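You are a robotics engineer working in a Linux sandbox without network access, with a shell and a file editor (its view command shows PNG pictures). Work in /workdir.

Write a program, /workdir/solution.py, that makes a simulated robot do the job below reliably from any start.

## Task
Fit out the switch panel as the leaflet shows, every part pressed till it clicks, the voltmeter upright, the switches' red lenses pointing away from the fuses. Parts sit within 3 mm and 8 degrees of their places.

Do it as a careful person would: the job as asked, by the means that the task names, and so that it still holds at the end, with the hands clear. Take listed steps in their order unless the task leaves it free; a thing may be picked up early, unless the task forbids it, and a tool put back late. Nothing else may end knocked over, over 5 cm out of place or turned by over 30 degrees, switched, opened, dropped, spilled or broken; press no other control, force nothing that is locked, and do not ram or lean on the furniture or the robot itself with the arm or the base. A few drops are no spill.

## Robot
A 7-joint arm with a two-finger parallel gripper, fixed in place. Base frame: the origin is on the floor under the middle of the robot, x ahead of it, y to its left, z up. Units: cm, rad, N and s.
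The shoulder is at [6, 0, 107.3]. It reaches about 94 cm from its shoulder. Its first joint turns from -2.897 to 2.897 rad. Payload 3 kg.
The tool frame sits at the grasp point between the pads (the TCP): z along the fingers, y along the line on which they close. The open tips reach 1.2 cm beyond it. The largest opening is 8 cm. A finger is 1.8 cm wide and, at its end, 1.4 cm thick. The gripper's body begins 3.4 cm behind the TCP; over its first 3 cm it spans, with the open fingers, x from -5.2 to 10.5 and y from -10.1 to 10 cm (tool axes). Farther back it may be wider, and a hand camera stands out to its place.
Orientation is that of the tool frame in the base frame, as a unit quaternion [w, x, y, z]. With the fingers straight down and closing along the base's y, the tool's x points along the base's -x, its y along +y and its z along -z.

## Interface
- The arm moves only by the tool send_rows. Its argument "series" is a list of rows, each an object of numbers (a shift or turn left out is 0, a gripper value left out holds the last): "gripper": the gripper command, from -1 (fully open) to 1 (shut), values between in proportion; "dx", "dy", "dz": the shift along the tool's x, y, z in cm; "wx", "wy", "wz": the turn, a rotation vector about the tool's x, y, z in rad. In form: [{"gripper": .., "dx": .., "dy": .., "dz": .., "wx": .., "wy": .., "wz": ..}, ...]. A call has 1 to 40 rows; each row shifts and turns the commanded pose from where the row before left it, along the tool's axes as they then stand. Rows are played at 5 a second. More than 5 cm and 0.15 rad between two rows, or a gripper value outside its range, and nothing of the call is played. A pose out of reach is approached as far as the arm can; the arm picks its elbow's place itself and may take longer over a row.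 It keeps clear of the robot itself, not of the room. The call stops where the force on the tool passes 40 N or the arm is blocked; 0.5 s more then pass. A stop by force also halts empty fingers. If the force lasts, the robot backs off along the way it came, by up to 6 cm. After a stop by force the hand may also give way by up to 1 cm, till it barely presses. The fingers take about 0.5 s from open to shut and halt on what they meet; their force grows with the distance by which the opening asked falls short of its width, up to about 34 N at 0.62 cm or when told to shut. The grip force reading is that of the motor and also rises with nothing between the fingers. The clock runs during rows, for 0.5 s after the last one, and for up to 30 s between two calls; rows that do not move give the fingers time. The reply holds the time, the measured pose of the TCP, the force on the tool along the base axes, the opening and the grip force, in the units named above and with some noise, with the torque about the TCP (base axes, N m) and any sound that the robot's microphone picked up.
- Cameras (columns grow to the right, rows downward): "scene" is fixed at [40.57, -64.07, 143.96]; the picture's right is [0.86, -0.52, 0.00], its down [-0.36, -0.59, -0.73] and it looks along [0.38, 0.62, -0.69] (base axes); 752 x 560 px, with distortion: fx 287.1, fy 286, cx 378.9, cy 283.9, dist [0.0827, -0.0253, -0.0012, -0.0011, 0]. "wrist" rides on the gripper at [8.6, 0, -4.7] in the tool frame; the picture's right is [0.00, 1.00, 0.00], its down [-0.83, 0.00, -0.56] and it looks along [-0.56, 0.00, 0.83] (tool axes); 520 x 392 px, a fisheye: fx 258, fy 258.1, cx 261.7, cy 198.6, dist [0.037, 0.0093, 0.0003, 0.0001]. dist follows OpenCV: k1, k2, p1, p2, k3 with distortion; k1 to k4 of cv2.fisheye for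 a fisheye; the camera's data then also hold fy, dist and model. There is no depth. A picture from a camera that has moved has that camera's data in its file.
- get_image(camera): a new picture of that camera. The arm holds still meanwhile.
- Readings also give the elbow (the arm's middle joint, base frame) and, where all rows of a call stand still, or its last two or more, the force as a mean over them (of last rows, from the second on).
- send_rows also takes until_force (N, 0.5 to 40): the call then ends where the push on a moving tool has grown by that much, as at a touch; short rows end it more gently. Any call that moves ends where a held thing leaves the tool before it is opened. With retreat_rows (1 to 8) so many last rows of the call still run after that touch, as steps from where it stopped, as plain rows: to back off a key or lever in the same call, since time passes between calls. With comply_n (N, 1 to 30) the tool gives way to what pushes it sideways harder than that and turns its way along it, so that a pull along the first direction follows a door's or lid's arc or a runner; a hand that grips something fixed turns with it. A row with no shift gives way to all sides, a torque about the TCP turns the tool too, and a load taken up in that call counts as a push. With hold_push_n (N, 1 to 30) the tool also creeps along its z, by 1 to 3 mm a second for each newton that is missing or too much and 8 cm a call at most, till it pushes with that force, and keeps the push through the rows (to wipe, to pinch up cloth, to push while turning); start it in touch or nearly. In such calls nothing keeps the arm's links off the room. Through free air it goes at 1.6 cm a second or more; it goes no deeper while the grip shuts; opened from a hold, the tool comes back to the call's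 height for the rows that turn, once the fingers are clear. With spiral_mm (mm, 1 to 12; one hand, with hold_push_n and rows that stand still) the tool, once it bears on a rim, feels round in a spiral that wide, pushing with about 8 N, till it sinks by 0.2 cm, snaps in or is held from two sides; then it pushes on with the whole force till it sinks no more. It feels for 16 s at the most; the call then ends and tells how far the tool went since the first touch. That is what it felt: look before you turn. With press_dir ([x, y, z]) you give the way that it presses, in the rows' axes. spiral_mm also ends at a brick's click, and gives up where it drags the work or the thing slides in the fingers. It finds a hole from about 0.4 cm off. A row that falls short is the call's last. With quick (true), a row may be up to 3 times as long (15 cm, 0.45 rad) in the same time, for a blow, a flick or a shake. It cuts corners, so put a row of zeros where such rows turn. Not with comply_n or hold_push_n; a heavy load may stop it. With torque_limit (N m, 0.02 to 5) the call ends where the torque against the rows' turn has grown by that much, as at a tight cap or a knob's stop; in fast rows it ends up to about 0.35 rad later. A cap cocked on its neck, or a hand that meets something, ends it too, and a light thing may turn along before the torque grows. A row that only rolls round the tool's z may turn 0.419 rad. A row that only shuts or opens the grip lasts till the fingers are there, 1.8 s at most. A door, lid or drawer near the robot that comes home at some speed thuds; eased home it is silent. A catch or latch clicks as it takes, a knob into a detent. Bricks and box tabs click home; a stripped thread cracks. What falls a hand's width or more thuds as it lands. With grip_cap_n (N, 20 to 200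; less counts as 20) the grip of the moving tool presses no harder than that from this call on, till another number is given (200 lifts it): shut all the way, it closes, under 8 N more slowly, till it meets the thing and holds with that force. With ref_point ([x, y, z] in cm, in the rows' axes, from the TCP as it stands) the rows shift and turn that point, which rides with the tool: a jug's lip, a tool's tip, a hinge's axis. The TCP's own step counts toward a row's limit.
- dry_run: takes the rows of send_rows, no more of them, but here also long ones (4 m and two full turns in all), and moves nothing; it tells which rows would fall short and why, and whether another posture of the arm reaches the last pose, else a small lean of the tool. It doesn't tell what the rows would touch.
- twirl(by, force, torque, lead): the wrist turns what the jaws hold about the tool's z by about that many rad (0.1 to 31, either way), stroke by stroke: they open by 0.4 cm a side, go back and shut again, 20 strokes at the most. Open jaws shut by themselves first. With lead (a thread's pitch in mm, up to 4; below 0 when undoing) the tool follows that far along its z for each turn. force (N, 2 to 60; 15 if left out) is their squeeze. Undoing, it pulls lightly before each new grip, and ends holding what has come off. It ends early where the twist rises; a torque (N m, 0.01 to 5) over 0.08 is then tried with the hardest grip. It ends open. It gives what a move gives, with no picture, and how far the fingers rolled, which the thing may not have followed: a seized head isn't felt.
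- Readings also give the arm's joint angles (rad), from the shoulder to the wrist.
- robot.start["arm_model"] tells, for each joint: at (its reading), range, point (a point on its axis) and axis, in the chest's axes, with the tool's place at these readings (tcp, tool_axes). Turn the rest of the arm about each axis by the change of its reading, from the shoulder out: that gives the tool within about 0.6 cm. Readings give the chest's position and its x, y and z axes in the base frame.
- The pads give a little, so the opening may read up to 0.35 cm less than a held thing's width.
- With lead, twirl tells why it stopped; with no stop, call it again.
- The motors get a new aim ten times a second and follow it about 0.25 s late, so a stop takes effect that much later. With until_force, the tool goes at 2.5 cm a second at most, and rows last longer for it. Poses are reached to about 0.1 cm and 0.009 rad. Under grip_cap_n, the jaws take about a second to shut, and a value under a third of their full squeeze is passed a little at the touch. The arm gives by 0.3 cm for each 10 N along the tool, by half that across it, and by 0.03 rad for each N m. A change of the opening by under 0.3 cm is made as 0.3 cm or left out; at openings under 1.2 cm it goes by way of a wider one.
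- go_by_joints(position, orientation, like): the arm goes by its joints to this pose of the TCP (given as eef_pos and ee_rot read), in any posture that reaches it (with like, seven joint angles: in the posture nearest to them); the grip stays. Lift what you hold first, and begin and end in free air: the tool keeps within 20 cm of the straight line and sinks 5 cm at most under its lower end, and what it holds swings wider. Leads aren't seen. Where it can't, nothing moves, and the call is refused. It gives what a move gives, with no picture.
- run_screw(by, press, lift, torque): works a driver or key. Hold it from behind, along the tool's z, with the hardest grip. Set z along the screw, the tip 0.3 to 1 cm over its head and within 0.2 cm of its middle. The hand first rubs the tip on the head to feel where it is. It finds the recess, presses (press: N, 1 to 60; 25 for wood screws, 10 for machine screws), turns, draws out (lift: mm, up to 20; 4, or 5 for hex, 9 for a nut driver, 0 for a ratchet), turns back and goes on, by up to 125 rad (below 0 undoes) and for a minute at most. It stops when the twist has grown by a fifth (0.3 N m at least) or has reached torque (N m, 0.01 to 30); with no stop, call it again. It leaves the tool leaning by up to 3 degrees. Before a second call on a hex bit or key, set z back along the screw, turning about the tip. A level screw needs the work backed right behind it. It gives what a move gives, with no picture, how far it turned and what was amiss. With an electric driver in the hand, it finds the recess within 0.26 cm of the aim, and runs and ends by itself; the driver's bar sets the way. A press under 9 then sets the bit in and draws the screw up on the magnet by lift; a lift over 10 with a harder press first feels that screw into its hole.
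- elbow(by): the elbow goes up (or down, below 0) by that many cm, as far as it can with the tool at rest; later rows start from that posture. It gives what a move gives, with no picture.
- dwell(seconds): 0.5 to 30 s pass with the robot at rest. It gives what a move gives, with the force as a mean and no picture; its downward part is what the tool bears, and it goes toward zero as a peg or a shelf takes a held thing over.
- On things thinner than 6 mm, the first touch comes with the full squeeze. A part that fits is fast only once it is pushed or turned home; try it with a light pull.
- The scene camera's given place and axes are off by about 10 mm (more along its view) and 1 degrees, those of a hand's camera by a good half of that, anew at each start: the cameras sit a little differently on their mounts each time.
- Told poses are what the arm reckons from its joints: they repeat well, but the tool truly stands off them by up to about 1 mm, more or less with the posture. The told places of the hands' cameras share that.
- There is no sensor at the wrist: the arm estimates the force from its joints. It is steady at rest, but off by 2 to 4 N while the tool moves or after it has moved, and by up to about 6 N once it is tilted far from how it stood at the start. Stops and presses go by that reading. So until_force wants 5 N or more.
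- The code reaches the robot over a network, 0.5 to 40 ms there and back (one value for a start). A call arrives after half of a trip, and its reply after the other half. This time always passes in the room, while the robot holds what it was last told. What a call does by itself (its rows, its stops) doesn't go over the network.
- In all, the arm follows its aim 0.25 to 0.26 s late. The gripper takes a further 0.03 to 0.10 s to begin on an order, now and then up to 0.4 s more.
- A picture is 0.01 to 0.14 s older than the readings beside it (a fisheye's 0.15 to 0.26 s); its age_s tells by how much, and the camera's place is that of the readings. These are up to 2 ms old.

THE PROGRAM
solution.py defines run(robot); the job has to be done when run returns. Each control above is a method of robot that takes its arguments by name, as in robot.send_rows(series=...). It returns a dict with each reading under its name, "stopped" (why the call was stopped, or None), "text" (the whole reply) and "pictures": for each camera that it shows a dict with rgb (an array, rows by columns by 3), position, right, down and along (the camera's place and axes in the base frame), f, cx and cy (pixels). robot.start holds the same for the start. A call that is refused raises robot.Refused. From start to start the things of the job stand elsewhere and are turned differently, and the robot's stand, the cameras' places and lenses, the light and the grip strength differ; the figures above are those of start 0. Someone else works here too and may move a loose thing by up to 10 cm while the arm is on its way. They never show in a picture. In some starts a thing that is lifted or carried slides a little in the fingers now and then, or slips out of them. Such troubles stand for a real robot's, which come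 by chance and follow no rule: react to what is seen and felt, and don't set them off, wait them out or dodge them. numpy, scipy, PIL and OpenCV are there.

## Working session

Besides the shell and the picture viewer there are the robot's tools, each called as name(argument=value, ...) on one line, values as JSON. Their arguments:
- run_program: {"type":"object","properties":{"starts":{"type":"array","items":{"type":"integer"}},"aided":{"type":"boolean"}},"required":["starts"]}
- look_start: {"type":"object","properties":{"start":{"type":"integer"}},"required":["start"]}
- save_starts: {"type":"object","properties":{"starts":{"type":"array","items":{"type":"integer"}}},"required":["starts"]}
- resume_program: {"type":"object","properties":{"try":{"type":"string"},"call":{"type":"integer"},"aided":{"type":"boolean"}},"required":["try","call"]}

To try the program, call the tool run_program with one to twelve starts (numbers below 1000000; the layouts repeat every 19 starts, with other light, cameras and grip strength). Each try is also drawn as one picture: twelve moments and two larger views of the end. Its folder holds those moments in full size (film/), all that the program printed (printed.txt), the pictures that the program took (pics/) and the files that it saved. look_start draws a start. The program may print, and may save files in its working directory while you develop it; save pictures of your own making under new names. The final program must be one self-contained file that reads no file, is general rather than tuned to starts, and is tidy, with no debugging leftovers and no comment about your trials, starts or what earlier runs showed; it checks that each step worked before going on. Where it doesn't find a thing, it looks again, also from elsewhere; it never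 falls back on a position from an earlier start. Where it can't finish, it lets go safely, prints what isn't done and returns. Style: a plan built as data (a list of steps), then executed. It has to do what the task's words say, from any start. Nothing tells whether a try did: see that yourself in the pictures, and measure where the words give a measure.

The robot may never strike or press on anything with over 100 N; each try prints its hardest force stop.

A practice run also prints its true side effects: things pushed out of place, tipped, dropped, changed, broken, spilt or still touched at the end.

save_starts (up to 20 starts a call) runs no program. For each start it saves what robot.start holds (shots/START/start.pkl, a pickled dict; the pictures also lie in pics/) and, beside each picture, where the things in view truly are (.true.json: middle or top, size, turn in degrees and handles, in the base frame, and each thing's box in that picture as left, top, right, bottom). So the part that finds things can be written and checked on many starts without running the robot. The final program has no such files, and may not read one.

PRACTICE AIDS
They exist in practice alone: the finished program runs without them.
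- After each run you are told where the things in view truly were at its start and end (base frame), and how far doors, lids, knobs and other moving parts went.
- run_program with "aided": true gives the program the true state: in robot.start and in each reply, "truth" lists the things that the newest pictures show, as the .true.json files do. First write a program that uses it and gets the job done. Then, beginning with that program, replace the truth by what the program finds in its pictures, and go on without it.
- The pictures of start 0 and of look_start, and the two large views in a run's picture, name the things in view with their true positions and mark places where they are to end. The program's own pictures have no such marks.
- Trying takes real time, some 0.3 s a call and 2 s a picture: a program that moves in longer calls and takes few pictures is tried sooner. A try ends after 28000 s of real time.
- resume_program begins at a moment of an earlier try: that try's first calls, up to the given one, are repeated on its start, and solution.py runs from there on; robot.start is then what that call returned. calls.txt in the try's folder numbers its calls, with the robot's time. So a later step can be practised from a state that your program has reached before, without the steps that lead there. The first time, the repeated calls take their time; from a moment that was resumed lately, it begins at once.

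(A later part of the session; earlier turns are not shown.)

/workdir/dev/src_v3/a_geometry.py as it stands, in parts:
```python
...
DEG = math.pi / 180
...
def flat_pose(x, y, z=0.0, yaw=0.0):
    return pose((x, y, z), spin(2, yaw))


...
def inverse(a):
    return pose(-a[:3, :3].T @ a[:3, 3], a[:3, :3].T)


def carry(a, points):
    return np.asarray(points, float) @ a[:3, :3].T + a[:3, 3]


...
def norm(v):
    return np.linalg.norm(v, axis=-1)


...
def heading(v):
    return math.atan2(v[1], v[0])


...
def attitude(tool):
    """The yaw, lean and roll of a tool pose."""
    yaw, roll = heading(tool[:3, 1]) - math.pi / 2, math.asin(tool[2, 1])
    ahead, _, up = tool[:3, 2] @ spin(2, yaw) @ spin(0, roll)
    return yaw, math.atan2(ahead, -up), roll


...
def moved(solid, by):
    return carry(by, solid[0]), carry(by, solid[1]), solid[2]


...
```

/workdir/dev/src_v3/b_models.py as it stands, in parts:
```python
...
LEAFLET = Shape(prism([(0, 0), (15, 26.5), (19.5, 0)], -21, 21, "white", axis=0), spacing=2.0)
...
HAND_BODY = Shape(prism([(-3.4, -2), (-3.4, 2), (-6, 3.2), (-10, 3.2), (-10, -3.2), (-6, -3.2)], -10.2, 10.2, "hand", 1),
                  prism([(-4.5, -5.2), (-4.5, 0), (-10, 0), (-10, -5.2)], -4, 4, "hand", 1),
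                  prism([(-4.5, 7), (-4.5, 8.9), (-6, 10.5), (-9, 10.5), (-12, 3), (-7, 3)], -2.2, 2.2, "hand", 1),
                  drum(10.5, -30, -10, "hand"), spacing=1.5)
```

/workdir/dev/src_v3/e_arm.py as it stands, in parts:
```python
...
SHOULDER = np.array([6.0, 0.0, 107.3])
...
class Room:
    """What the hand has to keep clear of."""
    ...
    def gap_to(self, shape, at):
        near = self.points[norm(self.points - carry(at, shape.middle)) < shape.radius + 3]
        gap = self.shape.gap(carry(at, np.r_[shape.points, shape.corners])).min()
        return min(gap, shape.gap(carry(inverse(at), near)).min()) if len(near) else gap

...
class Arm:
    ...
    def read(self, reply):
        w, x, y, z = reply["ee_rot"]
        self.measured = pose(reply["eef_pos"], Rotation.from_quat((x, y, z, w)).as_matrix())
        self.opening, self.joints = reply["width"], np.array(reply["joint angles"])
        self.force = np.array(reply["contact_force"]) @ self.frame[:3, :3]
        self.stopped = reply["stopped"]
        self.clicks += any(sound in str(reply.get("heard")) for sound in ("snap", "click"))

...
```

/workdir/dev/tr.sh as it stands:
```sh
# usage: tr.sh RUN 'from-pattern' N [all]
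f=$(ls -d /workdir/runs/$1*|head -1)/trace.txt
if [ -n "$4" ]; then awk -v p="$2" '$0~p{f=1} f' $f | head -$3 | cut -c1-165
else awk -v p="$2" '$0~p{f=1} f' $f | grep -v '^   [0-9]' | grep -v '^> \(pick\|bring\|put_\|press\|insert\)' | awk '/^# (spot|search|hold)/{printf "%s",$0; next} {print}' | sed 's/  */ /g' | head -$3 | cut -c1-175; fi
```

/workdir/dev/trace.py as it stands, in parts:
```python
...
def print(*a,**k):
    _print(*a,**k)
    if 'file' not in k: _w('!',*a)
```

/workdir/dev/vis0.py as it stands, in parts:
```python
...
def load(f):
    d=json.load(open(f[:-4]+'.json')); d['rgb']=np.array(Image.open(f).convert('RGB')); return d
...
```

```bash
cd /workdir; sh dev/tr.sh 060_start20007 'approach fuse cover' 60; echo ------; sh dev/tr.sh 060_start20004 'approach fuse cover' 60
```

```text
> approach fuse cover
# plan fuse cover final w2.72 o4.12 rough False merit 4.2 pick [44. 0. 0.] place [0. 0. 0.] at [ 3.2 -3.4 4.3] hold [0. 0. 2.3]
# spot fuse cover [sup 1.0 col 1.02 edge 0.87 exp 1.00] [ 6.6 -14.61 1.24] yaw 44.8 true-est [-0.22 -0.27 -0.04] tyaw 44 tilt 0
# spot fuse cover [sup 1.1 col 1.14 edge 0.99 exp 1.00] [ 6.39 -14.81 1.24] yaw 44.8 true-est [-0.01 -0.07 -0.04] tyaw 44 tilt 0
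# spot fuse cover [sup 0.9 col 0.86 edge 0.71 exp 1.00] [ 6.4 -14.67 1.24] yaw 44.0 true-est [-0.02 -0.21 -0.04] tyaw 44 tilt 0
# hold fuse cover [ 3.19 -3.43 8.76] yaw 0.3 true-est [-0.13 -0.05 0.04] tyaw 0 tilt 0 
 [ 3.29 -3.43 8.74] yaw 0.3 true-est [-0.23 -0.05 0.06] tyaw 0 tilt 0 0.52 [-0.14 0. 0.02 -1.68]
# felt 0 0.06 [0.13 0.03] 0
# pushed -0.08 1
# inspect voltmeter c0.98 e0.87; white switch c0.79 e0.78; green switch c0.78 e0.78; yellow switch c0.91 e0.72; dust cap c0.77 e0.78; fuse cover c0.39 e0.87;
! The panel is fitted out.
! unfitted [] calls 573 cpu 82
------
> approach fuse cover
# plan fuse cover stage w2.72 o4.12 rough False merit 4.0 pick [ -1. -10. 0.] place [ 0. -10. 0.] at [ 26. -12. 0.] hold [0. 0. 2.3]
# spot fuse cover [sup 0.9 col 0.87 edge 0.72 exp 1.00] [ 10.64 -11.8 1.24] yaw -0.8 true-est [-0.61 0.03 -0.04] tyaw 179 tilt 0
# spot fuse cover [sup 1.0 col 0.96 edge 0.81 exp 1.00] [ 10.24 -11.8 1.24] yaw -2.2 true-est [-0.21 0.03 -0.04] tyaw 179 tilt 0
# spot fuse cover [sup 0.9 col 0.94 edge 0.79 exp 1.00] [ 10.11 -11.73 1.24] yaw -2.2 true-est [-0.08 -0.04 -0.04] tyaw 179 tilt 0
> approach fuse cover
# plan fuse cover final w2.72 o4.12 rough False merit 4.2 pick [0. 0. 0.] place [0. 0. 0.] at [ 3.2 -3.4 4.3] hold [0. 0. 2.3]
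# spot fuse cover [sup 0.8 col 0.85 edge 0.70 exp 1.00] [ 25.72 -12.08 1.24] yaw 0.8 true-est [ 0.01 0.03 -0.04] tyaw 180 tilt 0
# spot fuse cover [sup 0.8 col 0.81 edge 0.66 exp 1.00] [ 25.92 -12.08 1.24] yaw 0.8 true-est [-0.19 0.03 -0.04] tyaw 180 tilt 0
# spot fuse cover [sup 0.9 col 0.91 edge 0.76 exp 1.00] [ 25.78 -12.02 1.24] yaw 0.8 true-est [-0.05 -0.03 -0.04] tyaw 180 tilt 0
# hold fuse cover [ 3.16 -3.5 8.87] yaw 0.1 true-est [-0.05 -0.05 0.03] tyaw 180 tilt 0 
 [ 3.17 -3.5 8.89] yaw 0.1 true-est [-0.06 -0.05 0.01] tyaw 180 tilt 0 0.56 [-0.02 -0. -0.02 -0.74]
# felt 0 0.16 [ 0.13 -0.1 ] 0
# pushed 0.02 1
# inspect voltmeter c0.99 e0.78; white switch c0.92 e0.88; green switch c0.83 e0.83; yellow switch c0.90 e0.91; dust cap c0.46 e0.67; fuse cover c0.37 e0.98;
! The panel is fitted out.
! unfitted [] calls 617 cpu 124
```

View /workdir/runs/060_start20007/film.png

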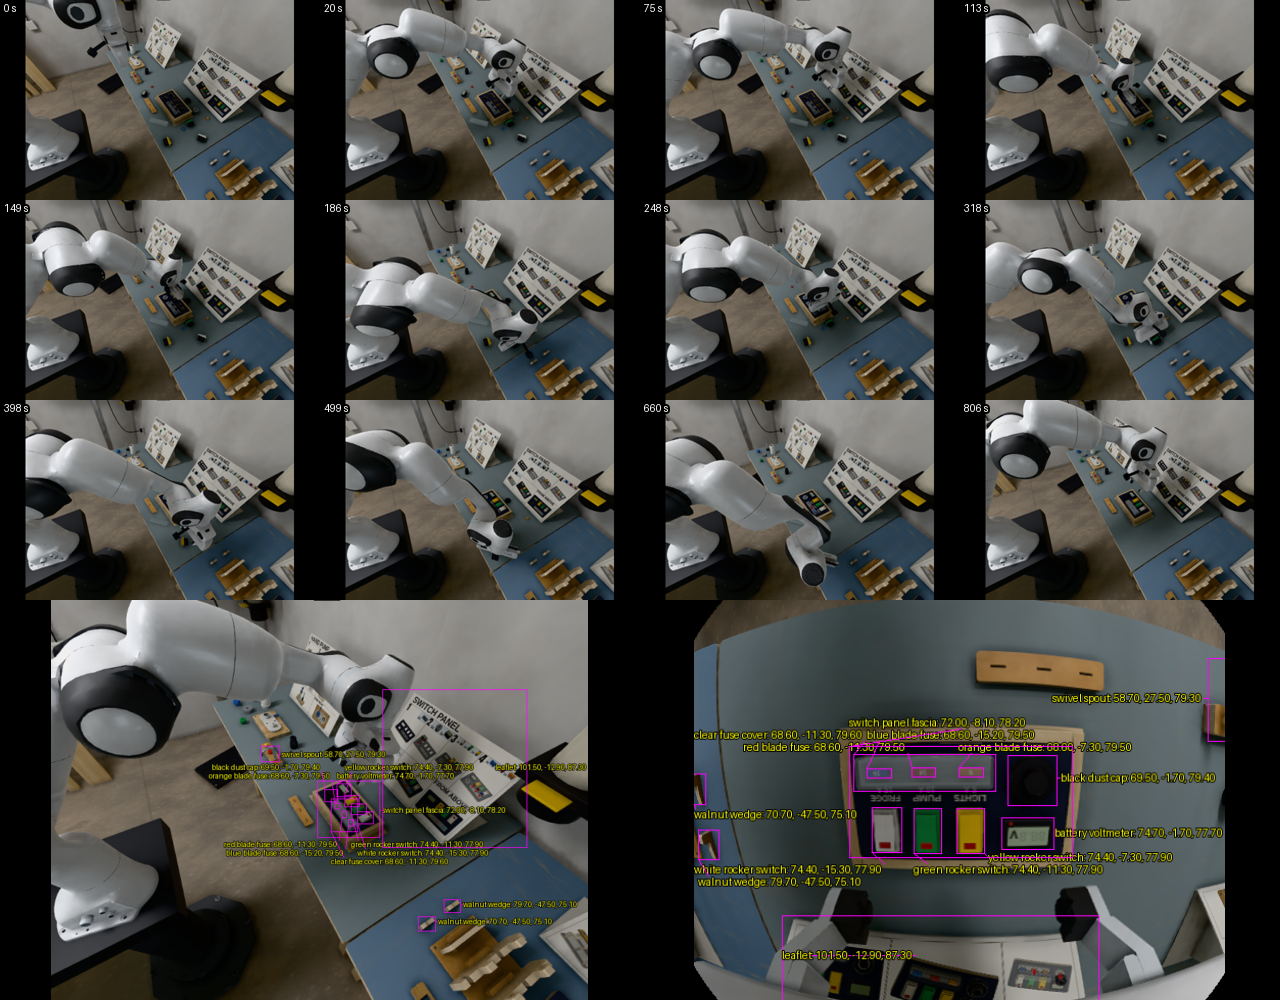

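```bash
cd /workdir; cat > /tmp/leaf.py <<'E'
import glob,pickle,sys,numpy as np
KIT=('voltmeter','charger','rocker','blade','fuse cover','dust cap')
for d in sorted(glob.glob('runs/0[3-6]*')):
    try: log=pickle.load(open(d+'/log.pkl','rb'))
    except Exception as e: continue
    first={}; out=[]
    for e in log:
        for t in e['truth'] or []:
            if any(k in t['name'] for k in KIT): continue
            key=(t['name'],)
            c=np.array(t['centre'])
            cands=first.setdefault(t['name'],[])
            near=[x for x in cands if np.linalg.norm(x[0]-c)<4]
            if not near: cands.append([c,t['yaw']]); continue
            x=near[0]
            if np.linalg.norm(x[0]-c)>0.19 or abs(x[1]-t['yaw'])>1.1:
                out.append((e['call'],t['name'],(c-x[0]).round(2).tolist(),round(t['yaw']-x[1],1))); x[0]=c; x[1]=t['yaw']
    if first: print(d,out[:6])
E
python /tmp/leaf.py | cut -c1-330
```

```text
runs/032_start1 []
runs/033_start13 []
runs/033_start16 []
runs/033_start3 []
runs/033_start6 []
runs/033_start7 []
runs/033_start8 []
runs/038_start16 [(117, 'leaflet', [0.1, 0.2, 0.0], 1.0)]
runs/038_start8 []
runs/039_start0 []
runs/039_start10 []
runs/039_start11 []
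runs/039_start12 []
runs/039_start13 [(386, 'leaflet', [0.1, 0.2, 0.0], 0.0)]
runs/039_start14 []
runs/039_start2 []
runs/039_start4 []
runs/039_start5 []
runs/039_start9 []
runs/041_start0 []
runs/041_start13 [(542, 'leaflet', [0.2, 0.2, 0.0], 0.0)]
runs/041_start2 []
runs/041_start4 [(1645, 'leaflet', [1.8, 3.3, 0.0], 7.0)]
runs/044_start5 []
runs/045_start5 []
runs/046_start5 []
runs/047_start15 []
runs/047_start17 []
runs/047_start18 []
runs/047_start3 []
runs/048_start12 []
runs/048_start17 [(912, 'switch panel fascia', [0.2, 0.5, 0.7], 6.0), (1148, 'switch panel fascia', [0.1, 0.2, 0.0], 0.0), (1183, 'switch panel fascia', [0.2, 0.2, -1.2], 0.0)]
runs/048_start18 []
runs/048_start9 []
runs/049_start10 []
runs/049_start14 []
runs/049_start16 [(189, 'leaflet', [0.3, 0.3, 0.0], 1.0)]
runs/049_start17 []
runs/049_start6 []
runs/049_start7 []
runs/051_start6614 []
runs/054_start19002 []
runs/055_start20006 []
runs/055_start20007 []
runs/056_start20000 []
runs/056_start20001 []
runs/056_start20002 []
runs/056_start20003 []
runs/056_start20004 []
runs/056_start20005 []
runs/056_start20006 []
runs/056_start20007 []
runs/056_start20008 []
runs/056_start20009 []
runs/056_start20010 []
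runs/056_start20011 []
runs/057_start20007 []
runs/058_start20007 []
runs/059_start20007 []
runs/060_start20004 [(125, 'leaflet', [0.3, 0.3, 0.0], 1.0)]
runs/060_start20007 []
```

```bash
cd /workdir; grep -n -B60 -A3 '^   125 ' runs/060_start20004/trace.txt | cut -c1-170
```

```text
96-> bring charger
97-   80 t124 r14 [-6.43 -2.52  9.47] F[ 0.9 -0.2 -0.3] w3.55  
98-> insert charger
99-   82 t125 r2 [-6.43 -2.54  9.47] F[ 0.9 -0.2 -0.3] w3.55  
100-   83 picture 19
101-# hold charger 
102-      [-6.41 -2.54  7.24] yaw 179.8 true-est [ 0.11 -0.08  0.06] tyaw -0 tilt 0 
103-      [-6.36 -2.59  7.4 ] yaw 179.8 true-est [ 0.07 -0.04 -0.1 ] tyaw -0 tilt 0 0.73 [ 0.05 -0.05 -0.16 -0.08]
104-   84 t126 r2 [-6.45 -2.54  8.66] F[-1.  -0.3  0.2] w3.55  
105-   85 t134 r3 [-6.47 -2.51  5.76] F[-0.4 -1.6  0.8] w3.55  stopped in row 3: it sank and bears again, or is held from two sides; 
106-# felt 0 0.02 [-0.06 -0.02] 0
107-   86 t135 r3 [-6.48 -2.47  5.75] F[ 0.6 -3.4  6.9] w3.55  
108-   87 t136 r3 [-6.46 -2.46  5.74] F[ 1.4 -6.2 13.6] w3.55  
109-   88 t137 r3 [-6.46 -2.44  5.64] F[ 1.8 -8.7 18.2] w3.55 snap 
110-# pushed -0.10 1
111-   89 t139 r4 [-6.46 -2.44  5.64] F[ 0.2 -3.9  6.6] w3.55  
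112-   90 t140 r3 [-6.46 -2.43  5.64] F[-0.2 -2.1  2.2] w3.55  
113-   91 t141 r3 [-6.48 -2.47  5.58] F[-0.1 -2.9  1. ] w4.55  
114-   92 t142 r3 [-6.44 -2.44 10.02] F[-0.5 -1.3 -0.3] w4.55  
115-> press_home charger
116-> approach voltmeter
117-# plan voltmeter final w4.88 o6.28 rough False merit 3.7 pick [-104.    0.    0.] place [-90.   0.   0.] at [-6.4  2.7  2.3] hold [0.   0.   3.43]
118-   94 t147 r18 [-9.47 -9.59  7.87] F[ 0.   0.1 -0.6] w4.55  
119-   95 t148 r3 [-9.48 -9.58  7.88] F[ 0.1 -0.2 -0.6] w7.95  
120-   96 t149 r2 [-9.48 -9.58  7.88] F[ 0.1 -0.2 -0.6] w7.95  
121-   97 picture 20
122-# spot voltmeter 
123-      [sup 6.7 col 0.59 edge 0.74 exp 0.78] [-9.51 -9.54  1.4 ] yaw -13.8 true-est [0.03 0.06 0.  ] tyaw -14 tilt 0
124-   99 t150 r1 [-9.51 -9.5   7.97] F[ 0.8 -1.1  0. ] w7.95  
125-   100 t152 r3 [-9.5  -9.49  7.97] F[-0.4 -1.5 -1.2] w6.25  
126-> pick voltmeter
127-   103 t154 r8 [-9.51 -9.51  4.38] F[-0.8 -0.4 -0.5] w6.25  
128-   104 t155 r2 [-9.52 -9.55  3.41] F[-0.1 -0.4 -0.1] w6.25  
129-   105 t156 r3 [-9.51 -9.56  3.41] F[-0.1 -0.4  0. ] w4.80  
130-> bring voltmeter
131-   107 t158 r7 [-6.4   2.66  9.05] F[-0.1 -0.1 -0.4] w4.80  
132-> insert voltmeter
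133-   109 t159 r2 [-6.43  2.65  9.06] F[-0.6  0.  -0.7] w4.80  
134-   110 picture 21
135-# hold voltmeter 
136-      [-6.43  2.67  7.05] yaw -0.1 true-est [-0.    0.08  0.05] tyaw -0 tilt 0 
137-      [-6.43  2.7   7.07] yaw -0.1 true-est [-0.    0.04  0.03] tyaw -0 tilt 0 0.80 [-0.    0.01 -0.03 -1.2 ]
138-   111 t160 r2 [-6.49  2.75  8.19] F[ 1.   0.7 -0.3] w4.80  
139-   112 t164 r3 [-6.42  2.69  5.83] F[ 0.5 -1.6  0.8] w4.80  stopped in row 3: it sank and bears again, or is held from two sides; 
140-# felt 0 0.12 [-0.02  0.  ] 0
141-   113 t165 r3 [-6.43  2.71  5.82] F[ 1.1 -3.3  6.3] w4.80  
142-   114 t167 r3 [-6.43  2.72  5.8 ] F[ 1.7 -6.1 12.9] w4.80  
143-   115 t168 r3 [-6.41  2.68  5.71] F[ 2.6 -8.6 18.1] w4.80 snap 
144-# pushed -0.00 1
145-   116 t169 r4 [-6.41  2.68  5.71] F[ 0.5 -3.3  6.7] w4.80  
146-   117 t170 r3 [-6.41  2.68  5.72] F[-0.1 -1.6  2.5] w4.80  
147-   118 t171 r3 [-6.42  2.7   5.6 ] F[-1.2  0.1  0.2] w5.80  
148-   119 t172 r3 [-6.45  2.71 10.16] F[-0.6 -0.8  0.1] w5.80  
149-> press_home voltmeter
150-> approach white switch
151-# plan white switch stage w4.18215796327854 o5.58 rough True merit -1.4 pick [-45. -50.  -0.] place [-45. -50.  -0.] at [29.72  1.03  1.03] hold [1.3  0.07 1.86]
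152-   121 t200 r40 [ 0.06 -4.96 14.97] F[ 0.4 -0.9 -1.7] w5.80  
153-   122 t205 r18 [15.31 26.7   6.98] F[-0.6  0.6 -2.5] w5.80  
154-   123 t206 r3 [15.4  26.72  6.94] F[-0.6  1.  -3. ] w8.00  
155-   124 t207 r2 [15.4  26.72  6.94] F[-0.6  1.  -3. ] w8.00  
156:   125 picture 22
157-# spot white switch 
158-      [sup 14.4 col 0.95 edge 0.84 exp 1.00] [15.22 26.44  1.2 ] yaw 31.9 true-est [ 0.07 -0.02 -0.  ] tyaw 32 tilt 85
159-   127 t209 r2 [15.35 26.6   6.93] F[-0.8  0.1 -0.8] w8.00  
```

```bash
cd /workdir; cat dev/lib.py; cat src/d_find.py | sed -n 1,110p
```

```text
import glob,json,pickle,time,os,sys
from PIL import Image
for _f in sorted(glob.glob('/workdir/src/[a-z]_*.py')): exec(compile(open(_f).read(),_f,'exec'))
np.set_printoptions(precision=3,suppress=True,linewidth=170)
def loadpic(f):
    d=json.load(open(f[:-4]+'.json')); d['rgb']=np.array(Image.open(f).convert('RGB')); return d
def show(ims,cols,out='/tmp/m.png'):
    h=max(i.shape[0] for i in ims);w=max(i.shape[1] for i in ims)
    W=np.zeros((h*((len(ims)+cols-1)//cols),w*min(cols,len(ims)),3),np.uint8)
    for k,i in enumerate(ims): W[h*(k//cols):h*(k//cols)+i.shape[0],w*(k%cols):w*(k%cols)+i.shape[1]]=i
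    Image.fromarray(W).save(out)
def gam(im,g=0.7): return (255*(np.clip(im,0,255)/255.)**g).astype(np.uint8)
def label(im,t,y=12):
    im=np.ascontiguousarray(im); cv2.putText(im,t,(2,y),0,0.42,(255,255,0),1); return im
def overlay(v,pts,centre=None,half=60,scale=3,cols=None):
    q=v.pixels(pts)
    c=np.round(q.mean(0) if centre is None else centre).astype(int)
    M=np.array([[scale,0,(half-c[0])*scale],[0,scale,(half-c[1])*scale]],float)
    im=gam(cv2.warpAffine(v.rgb,M,(int(2*half*scale),int(2*half*scale)),flags=cv2.INTER_CUBIC))
    for k,p in enumerate(q@M[:,:2].T+M[:,2]): cv2.circle(im,(int(round(p[0])),int(round(p[1]))),1,(255,0,255) if cols is None else cols[k],-1)
    return np.ascontiguousarray(im[::-1,::-1])
def dataset(s):
    d=glob.glob(f'/workdir/runs/01[456]_start{s}')[0]
    log=pickle.load(open(d+'/log.pkl','rb'))
    for e,f in zip(log,sorted(glob.glob(d+'/pics/*wrist.png'))[1:]): e['file']=f
    return log
def dview(e,F,M=np.eye(4)):
    v=View(loadpic(e['file'])); v.pose=inverse(F)@v.told@M
    v.hand=[(finger_shape(round(e['opening'],1)),inverse(F)@e['measured'])]; return v
TRUE_NAME={'voltmeter':'voltmeter','charger':'charger','yellow switch':'yellow rocker','green switch':'green rocker','white switch':'white rocker','orange fuse':'orange blade','red fuse':'red blade','blue fuse':'blue blade','dust cap':'dust cap','fuse cover':'fuse cover'}
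def allparts(): return [voltmeter(),charger(),rocker('yellow',0),rocker('green',1),rocker('white',2),fuse('orange',0),fuse('red',1),fuse('blue',2),dust_cap(),cover([])]
def truth_of(part,truth,F):
    for t in truth or []:
        if TRUE_NAME[part.name] in t['name']: return carry(inverse(F),t['centre']),t['yaw']*DEG-heading(F[:2,0]),t['tilt']
def cal(): return pickle.load(open('/workdir/dev/cal.pkl','rb'))
def runlog(run):
    d=glob.glob(f'/workdir/runs/{run}*')[0]
    log=pickle.load(open(d+'/log.pkl','rb'))
    files=sorted(glob.glob(d+'/pics/*.png'),key=lambda f:int(os.path.basename(f).split('_')[0]))
    files=files[len(files)-len(log):]
    for e,f in zip(log,files): e['file']=f
    return [None]+log
def rview(e):
    v=View(loadpic(e['file'])); v.pose=inverse(e['frame'])@v.told@e['offset']
    v.tool=inverse(e['frame'])@e['measured']; v.hand=[(finger_shape(round(e['opening'],1)),v.tool)]; return v
def rparts(e):
    P={p.name:p for p in allparts()}
    for n,p in P.items(): p.pose=e['poses'][n]
    return P
def rthings(e,name=None): return PANEL+[(LEAFLET,e['leaflet'])]+[(p.shape,p.pose) for n,p in rparts(e).items() if n!=name and p.pose is not None]
def visible(v,shape,at,others=()):
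    pts=carry(at,shape.points); d,_=first_hit([(shape,at),*others,*v.hand],v.eye,unit(pts-v.eye)); return pts[d>norm(pts-v.eye)-0.08]


# ---------------------------------------------------------------- finding things

MAP_LOW, MAP_HIGH, MAP_STEP = np.array([-52.0, -28.0]), np.array([52.0, 38.0]), 0.4
MAP = level_grid(MAP_LOW, MAP_HIGH, 0.0, MAP_STEP)
MARK_RADIUS = {"black": 1.6, "grey": 1.4, "display": 0.8, "clear": 1.6}
PANEL = [(shape, np.eye(4)) for shape in (CRADLE, FACE, RACK)]


def on_map(image, points):
    return cv2.remap(image, np.float32((points[..., :2] - MAP_LOW) / MAP_STEP), None, cv2.INTER_LINEAR,
                     borderMode=cv2.BORDER_REPLICATE)


def disc_mean(image, radius):
    size = 2 * round(radius / MAP_STEP) + 1
    disc = cv2.getStructuringElement(cv2.MORPH_ELLIPSE, (size, size)).astype(np.float32)
    return cv2.filter2D(np.float32(image), -1, disc / disc.sum())


def bench_look(view):
    """A map of how the bench top looks in this picture: the median around each place, and the median of all."""
    if view.bench is None:
        pixels = view.pixels(MAP)
        seen = view.covers(pixels) & np.isinf(first_hit(PANEL + view.hand, view.eye, unit(MAP - view.eye))[0])
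        look = look_of(view.colours(pixels))
        own = seen & (MAP[..., 0] < BENCH_SEAM) & (MAP[..., 1] > BENCH_FRONT)
        cool = own & (look[..., 1] < np.percentile(look[own][:, 1], 25) + 0.08) if own.any() else ~own
        usual = np.median(look[cool], 0)
        neutral = np.indices(seen.shape).sum(0)[..., None] % 2 * 255
        coded = np.where(seen[..., None], ((look - usual) * (80, 200, 200) + 128).clip(1, 254), neutral)
        local = (cv2.medianBlur(np.uint8(coded.round()), 25) - 128.0) / (80, 200, 200)
        trusted = (disc_mean(seen, 5) > 0.2) & (local[..., 1] < 0.1) & (local[..., 2] > -0.08) & (abs(local[..., 0]) < 1.2)
        view.bench = np.float32(usual + local * trusted[..., None]), usual
    return view.bench


def log_density(look, paint):
    spread = LOOK_SPREAD[paint]
    return -4 * np.log1p((((look - MEAN_LOOK[paint]) / spread) ** 2).sum(-1) / 5) - np.log(spread.prod(-1)) - 2.6


def evidence(view, grid, paints, others, rise):
    """For each paint, from -1 to 1, how much better it explains the picture at these points than what is known.

    Known things count as hiding a point where they stand more than rise over it.
    """
    pixels, rays = view.pixels(grid), unit(grid - view.eye)
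    depth, backdrop = first_hit(others + view.hand, view.eye, rays)
    open_to_view = view.covers(pixels) & (view.eye[2] + np.minimum(depth, 1e3) * rays[..., 2] < grid[..., 2] + rise)
    look = look_of(view.colours(pixels)) - on_map(bench_look(view)[0], grid)
    known = np.logaddexp(log_density(look, backdrop), -3.5)
    gain = np.stack([log_density(look, paint) - known for paint in paints], -1)
    return np.float32(np.tanh(gain / 2.5) * open_to_view[..., None]), open_to_view


@dataclass
class Sighting:
    pose: np.ndarray
    support: float      # the evidence summed over the part's area
    colour: float       # the mean evidence for its telling paint
    edges: float        # the share of its edges that are found
    exposed: float      # the share of it that is in view

    @property
    def merit(self):
        return min(self.colour, 0.7) + self.edges + 0.3 * self.exposed

    @property
    def credible(self):
        return self.colour > max(0.05, 0.7 - self.edges) and self.edges > 0.35 and self.exposed > 0.5

    @property
    def sharp(self):
        return self.credible and self.edges > 0.6 and self.exposed > 0.75


def window(view, part, middle, margin, step):
    """A level grid around a place that takes in the part as the camera sees it."""
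    half = part.shape.radius * min(norm(view.eye - middle) / max(view.eye[2] - middle[2], 0.1), 2.5)
    count = math.ceil(half / step) + math.ceil(margin / step)
    return level_grid(middle[:2] - count * step, middle[:2] + count * step, middle[2], step)


def judge(view, part, at, others, edges):
    """How well the picture bears out the part at a pose."""
    step = max(0.1, part.shape.radius / 30)
    grid = window(view, part, carry(at, part.shape.middle), 0, step)
    depth, paint = first_hit([(part.shape, at)], view.eye, unit(grid - view.eye))
    inside, paints = np.isfinite(depth), np.unique(part.shape.paints)
    gain, open_to_view = evidence(view, grid[inside][None], paints, others, 1.0)
    gain = gain[0, np.arange(inside.sum()), np.searchsorted(paints, paint[inside])]
    marks = [gain[(paint[inside] == PAINT[mark]) & open_to_view[0]] for mark in part.marks]
    colour = max((mark.mean() - 0.15 * rank for rank, mark in enumerate(marks) if len(mark) > 10), default=gain.mean() - 0.3)
    return Sighting(at, gain.sum() * step ** 2, colour, edges, open_to_view.mean())


def refine(view, part, at, others):
    """The pose of a resting part, shifted and turned to fit the edges in the picture; shadows may have misled it."""
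    middle, best = carry(at, part.shape.middle), None
    for x, y in np.array([(0, 0), (1, 0), (-1, 0), (0, 1), (0, -1)]) * 0.25 * min(part.shape.radius, 3):
        def arrange(numbers):
            return shifted(turned_about(at, middle, spin(2, numbers[2])), (x + numbers[0], y + numbers[1], 0))

        numbers, share = fit_edges([view], part.shape, others, arrange, (0.6, 0.6, 0.3), (7, 4, 2.5, 2) if best else (4, 2.5, 2))
        if best is None or share > best[0] + 0.05:
            best = share, arrange(numbers)
        if best[0] > 0.75:
            break
```

```bash
cd /workdir; cat > /tmp/l2.py <<'E'
exec(open('dev/lib.py').read())
for run,call in (('060_start20004',125),('038_start16',117),('039_start13',386),('041_start13',542),('041_start4',1645),('049_start16',189)):
    log=pickle.load(open(f'runs/{run}/log.pkl','rb'))
    k=[i for i,e in enumerate(log) if e['call']==call][0]
    e=log[k]; F=e['frame']
    def lt(e):
        for t in e['truth'] or []:
            if t['name']=='leaflet': return t
    prev=[x for x in log[:k] if lt(x)][-1]
    t=lt(prev)
    print(run,'prev call',prev['call'],'true',carry(inverse(F),t['centre']),t['yaw']-heading(F[:2,0])/DEG,t.get('size'),'| est',carry(e['leaflet'],LEAFLET.middle),heading(e['leaflet'][:2,0])/DEG)
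    t=lt(e); print('   after',carry(inverse(F),t['centre']),t['yaw']-heading(F[:2,0])/DEG)
    tool=inverse(F)@e['measured']; print('   tool',tool[:3,3],np.array(attitude(tool))/DEG, 'gap body',Room([moved(s,e['leaflet']) for s in LEAFLET.solids]).gap_to(HAND_BODY,tool),'shoulder',carry(inverse(F),SHOULDER))
E
python /tmp/l2.py; sed -n '/def find_leaflet/,/^def [a-eg-z]/p' src/d_find.py; ls runs/060_start20004/film
```

```text
060_start20004 prev call 110 true [-11.933  25.518  13.3  ] -6.037192892136936 [42.0, 19.3, 26.5] | est [-12.981  26.097  13.25 ] -6.0
   after [-11.933  25.942  13.3  ] -5.037192892136936
   tool [15.405 26.717  6.94 ] [-44.861 -50.122  -0.186] gap body 1.8060927391052246 shoulder [  6.256 -57.791  33.3  ]
038_start16 prev call 102 true [-11.898  25.54   13.3  ] -6.010732320108815 [42.0, 19.3, 26.5] | est [-12.981  26.097  13.25 ] -6.0
   after [-11.968  25.752  13.3  ] -5.010732320108815
   tool [15.425 26.538  6.84 ] [-45.118 -49.907   0.039] gap body 1.7858223915100098 shoulder [  6.259 -57.69   33.3  ]
039_start13 prev call 327 true [-13.834  24.268  13.3  ] -2.012851489926277 [42.0, 19.3, 26.5] | est [-14.46   24.944  13.25 ] -2.0
   after [-13.904  24.48   13.3  ] -2.012851489926277
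   tool [ 7.189 -4.898  9.97 ] [-269.875   42.508    0.248] gap body 23.9876766204834 shoulder [ -8.762 -62.707  33.3  ]
041_start13 prev call 519 true [-13.824  24.267  13.3  ] -2.016798105020527 [42.0, 19.3, 26.5] | est [-14.46   24.944  13.25 ] -2.0
   after [-13.824  24.55   13.3  ] -2.016798105020527
   tool [17.826  0.506 19.81 ] [-269.903  -19.176   -0.262] gap body 17.124229431152344 shoulder [ -8.758 -62.708  33.3  ]
041_start4 prev call 1628 true [-14.516  27.121  13.3  ] 0.9662104354640491 [42.0, 19.3, 26.5] | est [-15.2   27.35  13.25] 0.0
   after [-15.574  30.728  13.3  ] 7.966210435464049
   tool [-6.336 12.578  6.04 ] [74.997 -9.995 -0.052] gap body 3.2189064025878906 shoulder [ 21.143 -57.682  33.3  ]
049_start16 prev call 174 true [-11.887  25.528  13.3  ] -6.028006925176179 [42.0, 19.3, 26.5] | est [-12.981  26.097  13.25 ] -6.0
   after [-11.887  25.953  13.3  ] -5.028006925176179
   tool [15.393 26.618  6.81 ] [-44.642 -49.942  -0.446] gap body 1.8405613899230957 shoulder [  6.245 -57.707  33.3  ]
def find_leaflet(views):
    """The pose of the leaflet, from the line where its white sheet meets the bench; None where it isn't seen."""
    paper, count = np.zeros((2,) + MAP.shape[:2], np.float32)
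    for view in views:
        pixels = view.pixels(MAP)
        seen = view.covers(pixels) & np.isinf(first_hit(PANEL + view.hand, view.eye, unit(MAP - view.eye))[0])
        look = look_of(view.colours(pixels)) - bench_look(view)[1]
        paper += seen * np.tanh((look[..., 0] + 4 * look[..., 1].clip(-0.2, 0.15) - 0.6) * 3)
        count += seen
    paper /= np.maximum(count, 2)
    around = level_grid((-24, -24), (24, 24), 0, MAP_STEP)
    best = 0.3, None
    for yaw in np.arange(-30, 31, 2) * DEG:
        x, y, _ = np.moveaxis(around @ spin(2, yaw), -1, 0)
        sheet, before = (abs(x) < 21) & (y > 0) & (y < 1.5), (abs(x) < 21) & (y < 0) & (y > -1.5)
        beside = (abs(abs(x) - 22.3) < 1) & (abs(y - 0.5) < 1)
        pattern = sheet / sheet.sum() - 0.8 * before / before.sum() - 0.2 * beside / beside.sum()
        score = cv2.filter2D(paper, -1, pattern / 2, borderType=cv2.BORDER_CONSTANT) * (MAP[..., 1] > 7) * (abs(MAP[..., 0]) < 30)
        if score.max() > best[0]:
            best = score.max(), flat_pose(*MAP.reshape(-1, 3)[score.argmax()], yaw)
    return best[1]
00_0s.png
01_31s.png
02_79s.png
03_119s.png
04_149s.png
05_232s.png
06_287s.png
07_395s.png
08_493s.png
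09_693s.png
10_813s.png
11_905s.png
```

```bash
cd /workdir; awk '/^   1628 /{f=1} f{print} /^   1645 /{exit}' runs/041_start4/trace.txt | cut -c1-190; echo; awk '/^   519 /{f=1} f{print} /^   542 /{exit}' runs/041_start13/trace.txt | cut -c1-190; echo;  awk '/^   327 /{f=1} f{print} /^   386 /{exit}' runs/039_start13/trace.txt | cut -c1-190 | head -90
```

```text
   1628 picture 213
# spot fuse cover 
      [sup 0.8 col 0.82 edge 0.67 exp 1.00] [-3.34 13.96  1.24] yaw 19.2 true-est [-0.01 -0.    0.16] tyaw 18 tilt 90
   1630 t2463 r2 [-6.4  12.46  5.92] F[ 0.9 -0.2 -0.2] w8.00  
   1631 t2464 r3 [-6.28 12.45  5.94] F[1.1 0.6 0.2] w7.68  
> pick fuse cover
   1634 t2466 r4 [-6.31 12.44  4.19] F[-0.3 -0.6  0.8] w7.68  
   1635 t2470 r18 [-6.34 12.42  1.33] F[ 1.3 -0.6  2.3] w7.68  stopped in row 18: the force on the tool changed by as much as was ask
   1636 t2471 r3 [-6.34 12.43  1.33] F[ 1.7 -0.   2.1] w7.72  stopped in row 3: the force on the tool changed by as much as was aske
# skim 0.13 -0.01
   1637 t2472 r1 [-6.36 12.51  1.45] F[1.8 0.4 0.6] w7.68  
   1638 t2473 r3 [-6.33 12.49  1.48] F[ 1.3 -0.8  0.3] w2.81  
   1639 t2475 r3 [-6.33 12.49  1.48] F[ 1.1 -0.4  0.1] w7.68  
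! Setback: the fingers closed to 2.8 cm on the fuse cover.
> recover
   1640 t2476 r1 [-6.29 12.48  4.41] F[-0.6  0.1  0.6] w7.68  
> approach fuse cover
# plan fuse cover stage w6.242390973355561 o7.64 rough True merit 0.1 pick [ 75. -10.   0.] place [-195.  -10.    0.] at [26.  3.  0.] hold [-3.26 -0.38  1.47]
   1642 t2486 r2 [-6.29 12.59  6.06] F[-0.3  1.4  1.1] w7.68  
   1643 t2487 r3 [-6.34 12.58  6.04] F[-0.1  1.1  1.3] w8.00  
   1644 t2488 r2 [-6.34 12.58  6.04] F[-0.1  1.1  1.3] w8.00  
   1645 picture 214

   519 picture 53
# spot blue fuse 
      [sup 2.8 col 0.80 edge 0.84 exp 1.00] [ 6.04 11.27  0.24] yaw -35.1 true-est [ 0.07 -0.02  0.06] tyaw -36 tilt 87
   521 t788 r2 [ 5.89 10.79  6.01] F[ 0.6 -1.5  0.6] w8.02  
   522 t789 r3 [ 5.93 10.83  6.02] F[-0.4 -2.1  0.5] w3.91  
> pick blue fuse
   525 t792 r8 [ 5.94 10.76  2.24] F[ 0.1 -1.   2. ] w3.91  
   526 t793 r8 [ 5.98 10.9   2.04] F[ 0.1 -1.8  0.1] w3.91  stopped in row 4: the force on the tool changed by as much as was aske
   527 t795 r7 [ 5.96 10.78  1.38] F[ 0.5 -2.1  1.9] w3.91  stopped in row 6: the force on the tool changed by as much as was aske
   528 t796 r4 [ 5.96 10.76  1.38] F[ 0.3 -1.7  1.4] w3.91  stopped in row 3: the force on the tool changed by as much as was aske
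# skim 0.13 0.04
   529 t797 r1 [ 5.97 10.76  1.43] F[ 0.2 -0.9  0.9] w3.91  
   530 t797 r1 [ 5.95 10.88  1.54] F[-0.8 -1.8  0.7] w3.91  
   531 t798 r1 [ 5.99 10.75  1.57] F[-0.5 -0.9 -0.4] w3.91  
   532 t800 r3 [ 6.   10.76  1.57] F[-0.5 -0.9 -0.5] w1.79  
   534 t801 r6 [17.9   1.2   7.81] F[-0.9 -2.1  0.5] w1.79  
! DROP blue fuse 5 8 [17.9   1.2   7.81]
   535 t803 r3 [17.95  1.23  7.81] F[-1.  -1.3  0.5] w7.98  
   536 t804 r3 [17.95  1.23  7.81] F[-1.  -1.1  0.6] w0.00  
! Setback: deliberate drop.
> recover
> bring blue fuse
   537 t805 r1 [17.98  1.26 10.78] F[-0.  -2.7 -0.8] w0.00  
> find blue fuse
   539 t807 r5 [17.85  0.49 19.77] F[-0.4 -0.8  0.9] w0.00  
   540 t808 r3 [17.83  0.51 19.81] F[-0.6 -1.1  0.9] w7.94  
   541 t810 r2 [17.83  0.51 19.81] F[-0.6 -1.1  0.8] w7.94  
   542 picture 54

   327 picture 34
# spot blue fuse 
      [sup 2.2 col 0.59 edge 0.64 exp 1.00] [ 6.09 11.19  0.24] yaw -35.8 true-est [0.01 0.06 0.06] tyaw -36 tilt 87
   329 t510 r2 [ 6.   10.77  5.97] F[ 0.4 -0.3  0.3] w7.98  
   330 t511 r3 [ 5.99 10.72  5.93] F[-0.2 -0.9 -1.4] w3.88  
> pick blue fuse
   333 t513 r8 [ 6.   10.71  2.35] F[-0.4 -0.1 -0.1] w3.88  
   334 t515 r9 [ 6.03 10.76  1.56] F[-0.1 -1.9 -0.3] w3.88  stopped in row 6: the force on the tool changed by as much as was aske
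   335 t516 r5 [ 6.01 10.75  1.38] F[-1.7 -2.7  0.7] w3.88  stopped in row 5: the force on the tool changed by as much as was aske
   336 t518 r4 [ 6.01 10.75  1.38] F[-1.1 -2.4  0.2] w3.88  stopped in row 3: the force on the tool changed by as much as was aske
# skim 0.13 0.04
   337 t518 r1 [ 5.95 10.67  1.46] F[-0.8 -1.9 -0.7] w3.88  
   338 t520 r3 [ 5.95 10.67  1.46] F[-0.6 -1.8 -0.6] w2.09  
> bring blue fuse
   340 t522 r10 [23.99 -3.49  3.16] F[-0.7 -2.   0.1] w2.09  
> put_down blue fuse
   341 t524 r8 [24.   -3.42  1.38] F[-0.  -1.6  0.5] w2.09  stopped in row 8: the force on the tool changed by as much as was aske
   342 t526 r2 [24.01 -3.38  1.38] F[ 0.1 -1.6  0.2] w2.09  stopped in row 2: the force on the tool changed by as much as was aske
   343 t526 r1 [23.94 -3.41  1.48] F[-0.  -1.4 -0.4] w2.09  
   344 t528 r3 [23.95 -3.42  1.48] F[-0.  -1.4 -0.4] w3.38  
   345 t529 r3 [23.97 -3.44  6.02] F[-0.8 -0.4 -0.5] w3.38  
> approach blue fuse
# plan blue fuse stage w1.82 o3.22 rough False merit 4.8 pick [-124.    0.    0.] place [0. 0. 0.] at [23.04 -3.    0.2 ] hold [0.   1.04 1.9 ]
   347 t535 r22 [23.49 -3.79  5.78] F[-0.1 -0.2 -1. ] w3.38  
   348 t536 r3 [23.49 -3.79  5.78] F[-0.3 -0.3 -1. ] w7.98  
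   349 t537 r2 [23.49 -3.79  5.78] F[-0.2 -0.4 -1. ] w7.98  
   350 picture 35
# spot blue fuse 
      [sup 2.9 col 0.87 edge 0.88 exp 1.00] [24.24 -2.87  0.24] yaw -31.0 true-est [0.04 0.05 0.06] tyaw -32 tilt 87
   352 t538 r2 [23.74 -3.61  5.86] F[-1.6 -1.  -0.4] w7.98  
   353 t540 r3 [23.71 -3.61  5.86] F[-1.1 -1.1  0.2] w3.19  
> pick blue fuse
   356 t542 r8 [23.74 -3.58  2.14] F[ 0.6 -0.1 -0.4] w3.19  
   357 t544 r8 [23.74 -3.6   1.23] F[ 0.3 -1.4  0.7] w3.19  stopped in row 8: the force on the tool changed by as much as was aske
   358 t545 r4 [23.73 -3.61  1.23] F[ 0.5 -0.9  0.7] w3.19  stopped in row 3: the force on the tool changed by as much as was aske
# skim 0.13 0.03
   359 t546 r1 [23.82 -3.64  1.33] F[ 0.2 -0.6  0.7] w3.19  
   360 t547 r3 [23.82 -3.64  1.32] F[ 0.3 -0.7  0.6] w1.79  
> bring blue fuse
   362 t555 r35 [24.89 -3.04  3.17] F[-1.1 -0.8 -0.3] w1.79  
> put_down blue fuse
   363 t557 r8 [24.93 -2.97  1.22] F[ 0.2 -0.9  0.3] w1.79  stopped in row 8: the force on the tool changed by as much as was aske
   364 t558 r2 [24.92 -2.96  1.21] F[ 0.2 -0.9  0.3] w1.79  stopped in row 2: the force on the tool changed by as much as was aske
   365 t559 r1 [24.92 -2.95  1.32] F[ 0.8 -0.2 -0.2] w1.79  
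   366 t560 r3 [24.93 -2.94  1.31] F[ 0.9 -0.4 -0.3] w2.77  
   367 t562 r3 [24.9  -3.    5.83] F[-0.8  0.1 -0.8] w2.77  
> approach blue fuse
# plan blue fuse final w1.82 o3.22 rough False merit 1.8 pick [  0. -45.  -0.] place [90. 42. -0.] at [ 7.2  -3.4   4.82] hold [-0.    1.33  1.91]
   369 t564 r8 [24.89 -2.99  6.21] F[-2.5 -1.5 -0.3] w2.77  
   370 t566 r3 [24.9  -3.01  6.13] F[-1.1 -0.4 -1.6] w8.02  
   371 t566 r2 [24.9  -3.01  6.13] F[-1.1 -0.5 -1.6] w8.02  
   372 picture 36
# spot blue fuse 
      [sup 2.7 col 0.91 edge 0.88 exp 1.00] [24.04 -2.93  0.24] yaw 85.7 true-est [0.02 0.04 0.06] tyaw 86 tilt 87
   374 t568 r2 [24.95 -2.99  6.12] F[-1.8 -1.9 -0.9] w8.02  
   375 t569 r3 [24.94 -2.96  6.13] F[-0.2 -1.6 -0.9] w3.23  
> pick blue fuse
   378 t572 r8 [24.92 -2.99  2.47] F[-0.6 -1.8 -1. ] w3.23  
   379 t574 r8 [24.99 -2.99  1.49] F[-1.5 -2.8  0.4] w3.19  stopped in row 8: the force on the tool changed by as much as was aske
   380 t575 r4 [25.   -2.96  1.49] F[-1.9 -2.3  0.3] w3.19  stopped in row 4: the force on the tool changed by as much as was aske
# skim 0.13 0.01
   381 t576 r1 [24.94 -3.05  1.57] F[-0.9 -1.2 -0.6] w3.23  
   382 t577 r3 [24.92 -2.98  1.65] F[-1.1 -1.8 -0.9] w1.79  
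> bring blue fuse
   384 t584 r30 [ 7.14 -4.98  9.93] F[-1.7 -1.3 -1.6] w1.79  
> insert blue fuse
   385 t585 r2 [ 7.19 -4.9   9.97] F[-1.1 -0.9 -1.7] w1.79  
   386 picture 37
```

```bash
cd /workdir; cat > /tmp/l3.py <<'E'
exec(open('dev/lib.py').read())
seen={}
for d in sorted(glob.glob('runs/0[3-6]*')):
    try: log=pickle.load(open(d+'/log.pkl','rb'))
    except Exception: continue
    s=int(d.split('start')[1])%19
    es=[e for e in log if e.get('leaflet') is not None]
    ts=[t for e in log for t in e['truth'] or [] if t['name']=='leaflet']
    if not es or not ts: continue
    e=es[0]; t=ts[0]; F=e['frame']
    c=carry(inverse(F),t['centre']); yaw=t['yaw']*DEG-heading(F[:2,0])
    T=flat_pose(c[0],c[1],0,yaw)@flat_pose(0,-9.65,0,0)
    E=e['leaflet']; d_=inverse(T)@E
    seen.setdefault(s,[]).append((d_[0,3].round(2),d_[1,3].round(2),round(heading(d_[:2,0])/DEG,1)))
for s in sorted(seen): print(s,[tuple(map(float,x)) for x in seen[s]][:6])
E
python /tmp/l3.py; cat dev/evalplan.py
```

```text
0 [(0.29, 0.57, -0.0), (0.27, 0.58, 0.0), (0.27, 0.64, -0.1), (0.28, 0.64, -0.1), (0.27, 0.64, -0.1), (0.27, 0.64, -0.1)]
1 [(0.35, 0.52, -1.1), (0.41, 0.47, -1.1)]
2 [(-1.05, 0.3, -1.0), (-1.05, 0.29, -1.0), (-0.01, 0.42, -1.1), (-0.36, 0.45, -0.9), (-0.66, 0.44, -1.0)]
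3 [(0.5, 0.5, 0.0), (0.5, 0.51, 0.0), (0.93, 0.44, 0.0)]
4 [(-0.84, 0.14, -1.0), (-0.84, 0.14, -1.0), (-0.8, 0.23, -1.0)]
5 [(0.72, 0.28, 0.0), (0.72, 0.28, 0.0), (0.72, 0.28, 0.0), (0.72, 0.28, 0.0)]
6 [(-0.48, 0.6, 0.0), (-0.48, 0.59, 0.0)]
7 [(0.04, 0.53, 1.0), (0.05, 0.53, 1.0)]
8 [(-0.1, 0.42, 0.1), (-0.09, 0.42, 0.1)]
9 [(0.1, 0.27, 1.1), (-0.28, 0.27, 1.0)]
10 [(-0.3, 0.56, -0.0), (-0.31, 0.56, -0.0)]
11 [(0.73, 0.36, 1.0)]
12 [(-0.47, 0.23, 1.0), (-0.47, 0.25, 1.0), (-0.4, 0.39, 1.0)]
13 [(-0.66, 0.55, 0.0), (-0.65, 0.55, 0.0), (-0.66, 0.55, 0.0), (-0.1, 0.31, 0.0)]
14 [(-0.43, 0.38, -1.0), (-0.43, 0.39, -1.0), (-0.34, 0.45, -1.0)]
15 [(-0.08, 0.6, -1.0), (-0.03, 0.57, -1.1)]
16 [(-1.14, 0.34, 0.0), (-1.13, 0.34, 0.0), (-1.14, 0.35, 0.0), (-1.11, 0.36, 0.0), (-1.1, 0.37, 0.0)]
17 [(0.12, 0.37, -1.0), (0.12, 0.36, -1.0), (-0.29, 0.38, -1.0), (0.23, 0.3, 1.0)]
18 [(0.14, 0.68, 0.1), (0.13, 0.69, 0.1), (0.08, 0.6, 0.1), (-0.34, 0.22, 0.1)]
exec(open('/workdir/dev/lib.py').read())
C=cal()
ORDER=['charger','voltmeter','white switch','green switch','yellow switch','blue fuse','red fuse','orange fuse','dust cap','fuse cover']
class FA(Arm):
    def __init__(s,F): s.frame=F; s.out_of_reach=[]
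def one(s):
    found=pickle.load(open('/workdir/dev/found%d.pkl'%s,'rb')); arm=FA(C[s][0])
    parts={p.name:p for p in allparts()}
    for n,p in parts.items(): p.pose=found[n]
    out='%d'%s;t0=time.time()
    for n in ORDER:
        p=parts[n]
        room=Room([*CRADLE.solids,FACE.solids[-1],*RACK.solids,*KEEP_OUT,moved(LEAFLET.solids[0],found['leaflet'])]+[moved(x,q.pose) for q in parts.values() if q is not p for x in q.shape.solids])
        out+=' '+n[:3]+':'
        for k in range(4):
            m=Planner(arm,room,p).next_move()
            if not m: out+='NONE%s'%p.middle.round(1); break
            out+='%.1f'%m.merit+('S' if m.grip is None else 'R'*m.grip.rough)+('' if m.final else '>'); p.pose=m.goal
            if m.final: break
        p.pose=p.seat
    return out+' [%.0fs]'%(time.time()-t0)
import multiprocessing as mp
cv2.setNumThreads(1)
with mp.Pool(2) as P:
    for o in P.imap(one,range(19)): print(o,flush=True)
```

```bash
cd /workdir; (time python dev/evalplan.py) > /tmp/plan_a.txt 2>&1; sed "s/moved(LEAFLET.solids\[0\],found\['leaflet'\])/moved(prism([(-0.45, 0), (14.55, 26.5), (19.05, 0)], -22, 22, 'white', axis=0),found['leaflet'])/" dev/evalplan.py > /tmp/evalplan_b.py; (time python /tmp/evalplan_b.py) > /tmp/plan_b.txt 2>&1; diff <(sed 's/\[[0-9]*s\]//' /tmp/plan_a.txt) <(sed 's/\[[0-9]*s\]//' /tmp/plan_b.txt); nproc
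```

```text
Still running in the background as job /tmp/bash_jobs.1000/2b925cdbbbeb (pid 11801).
```

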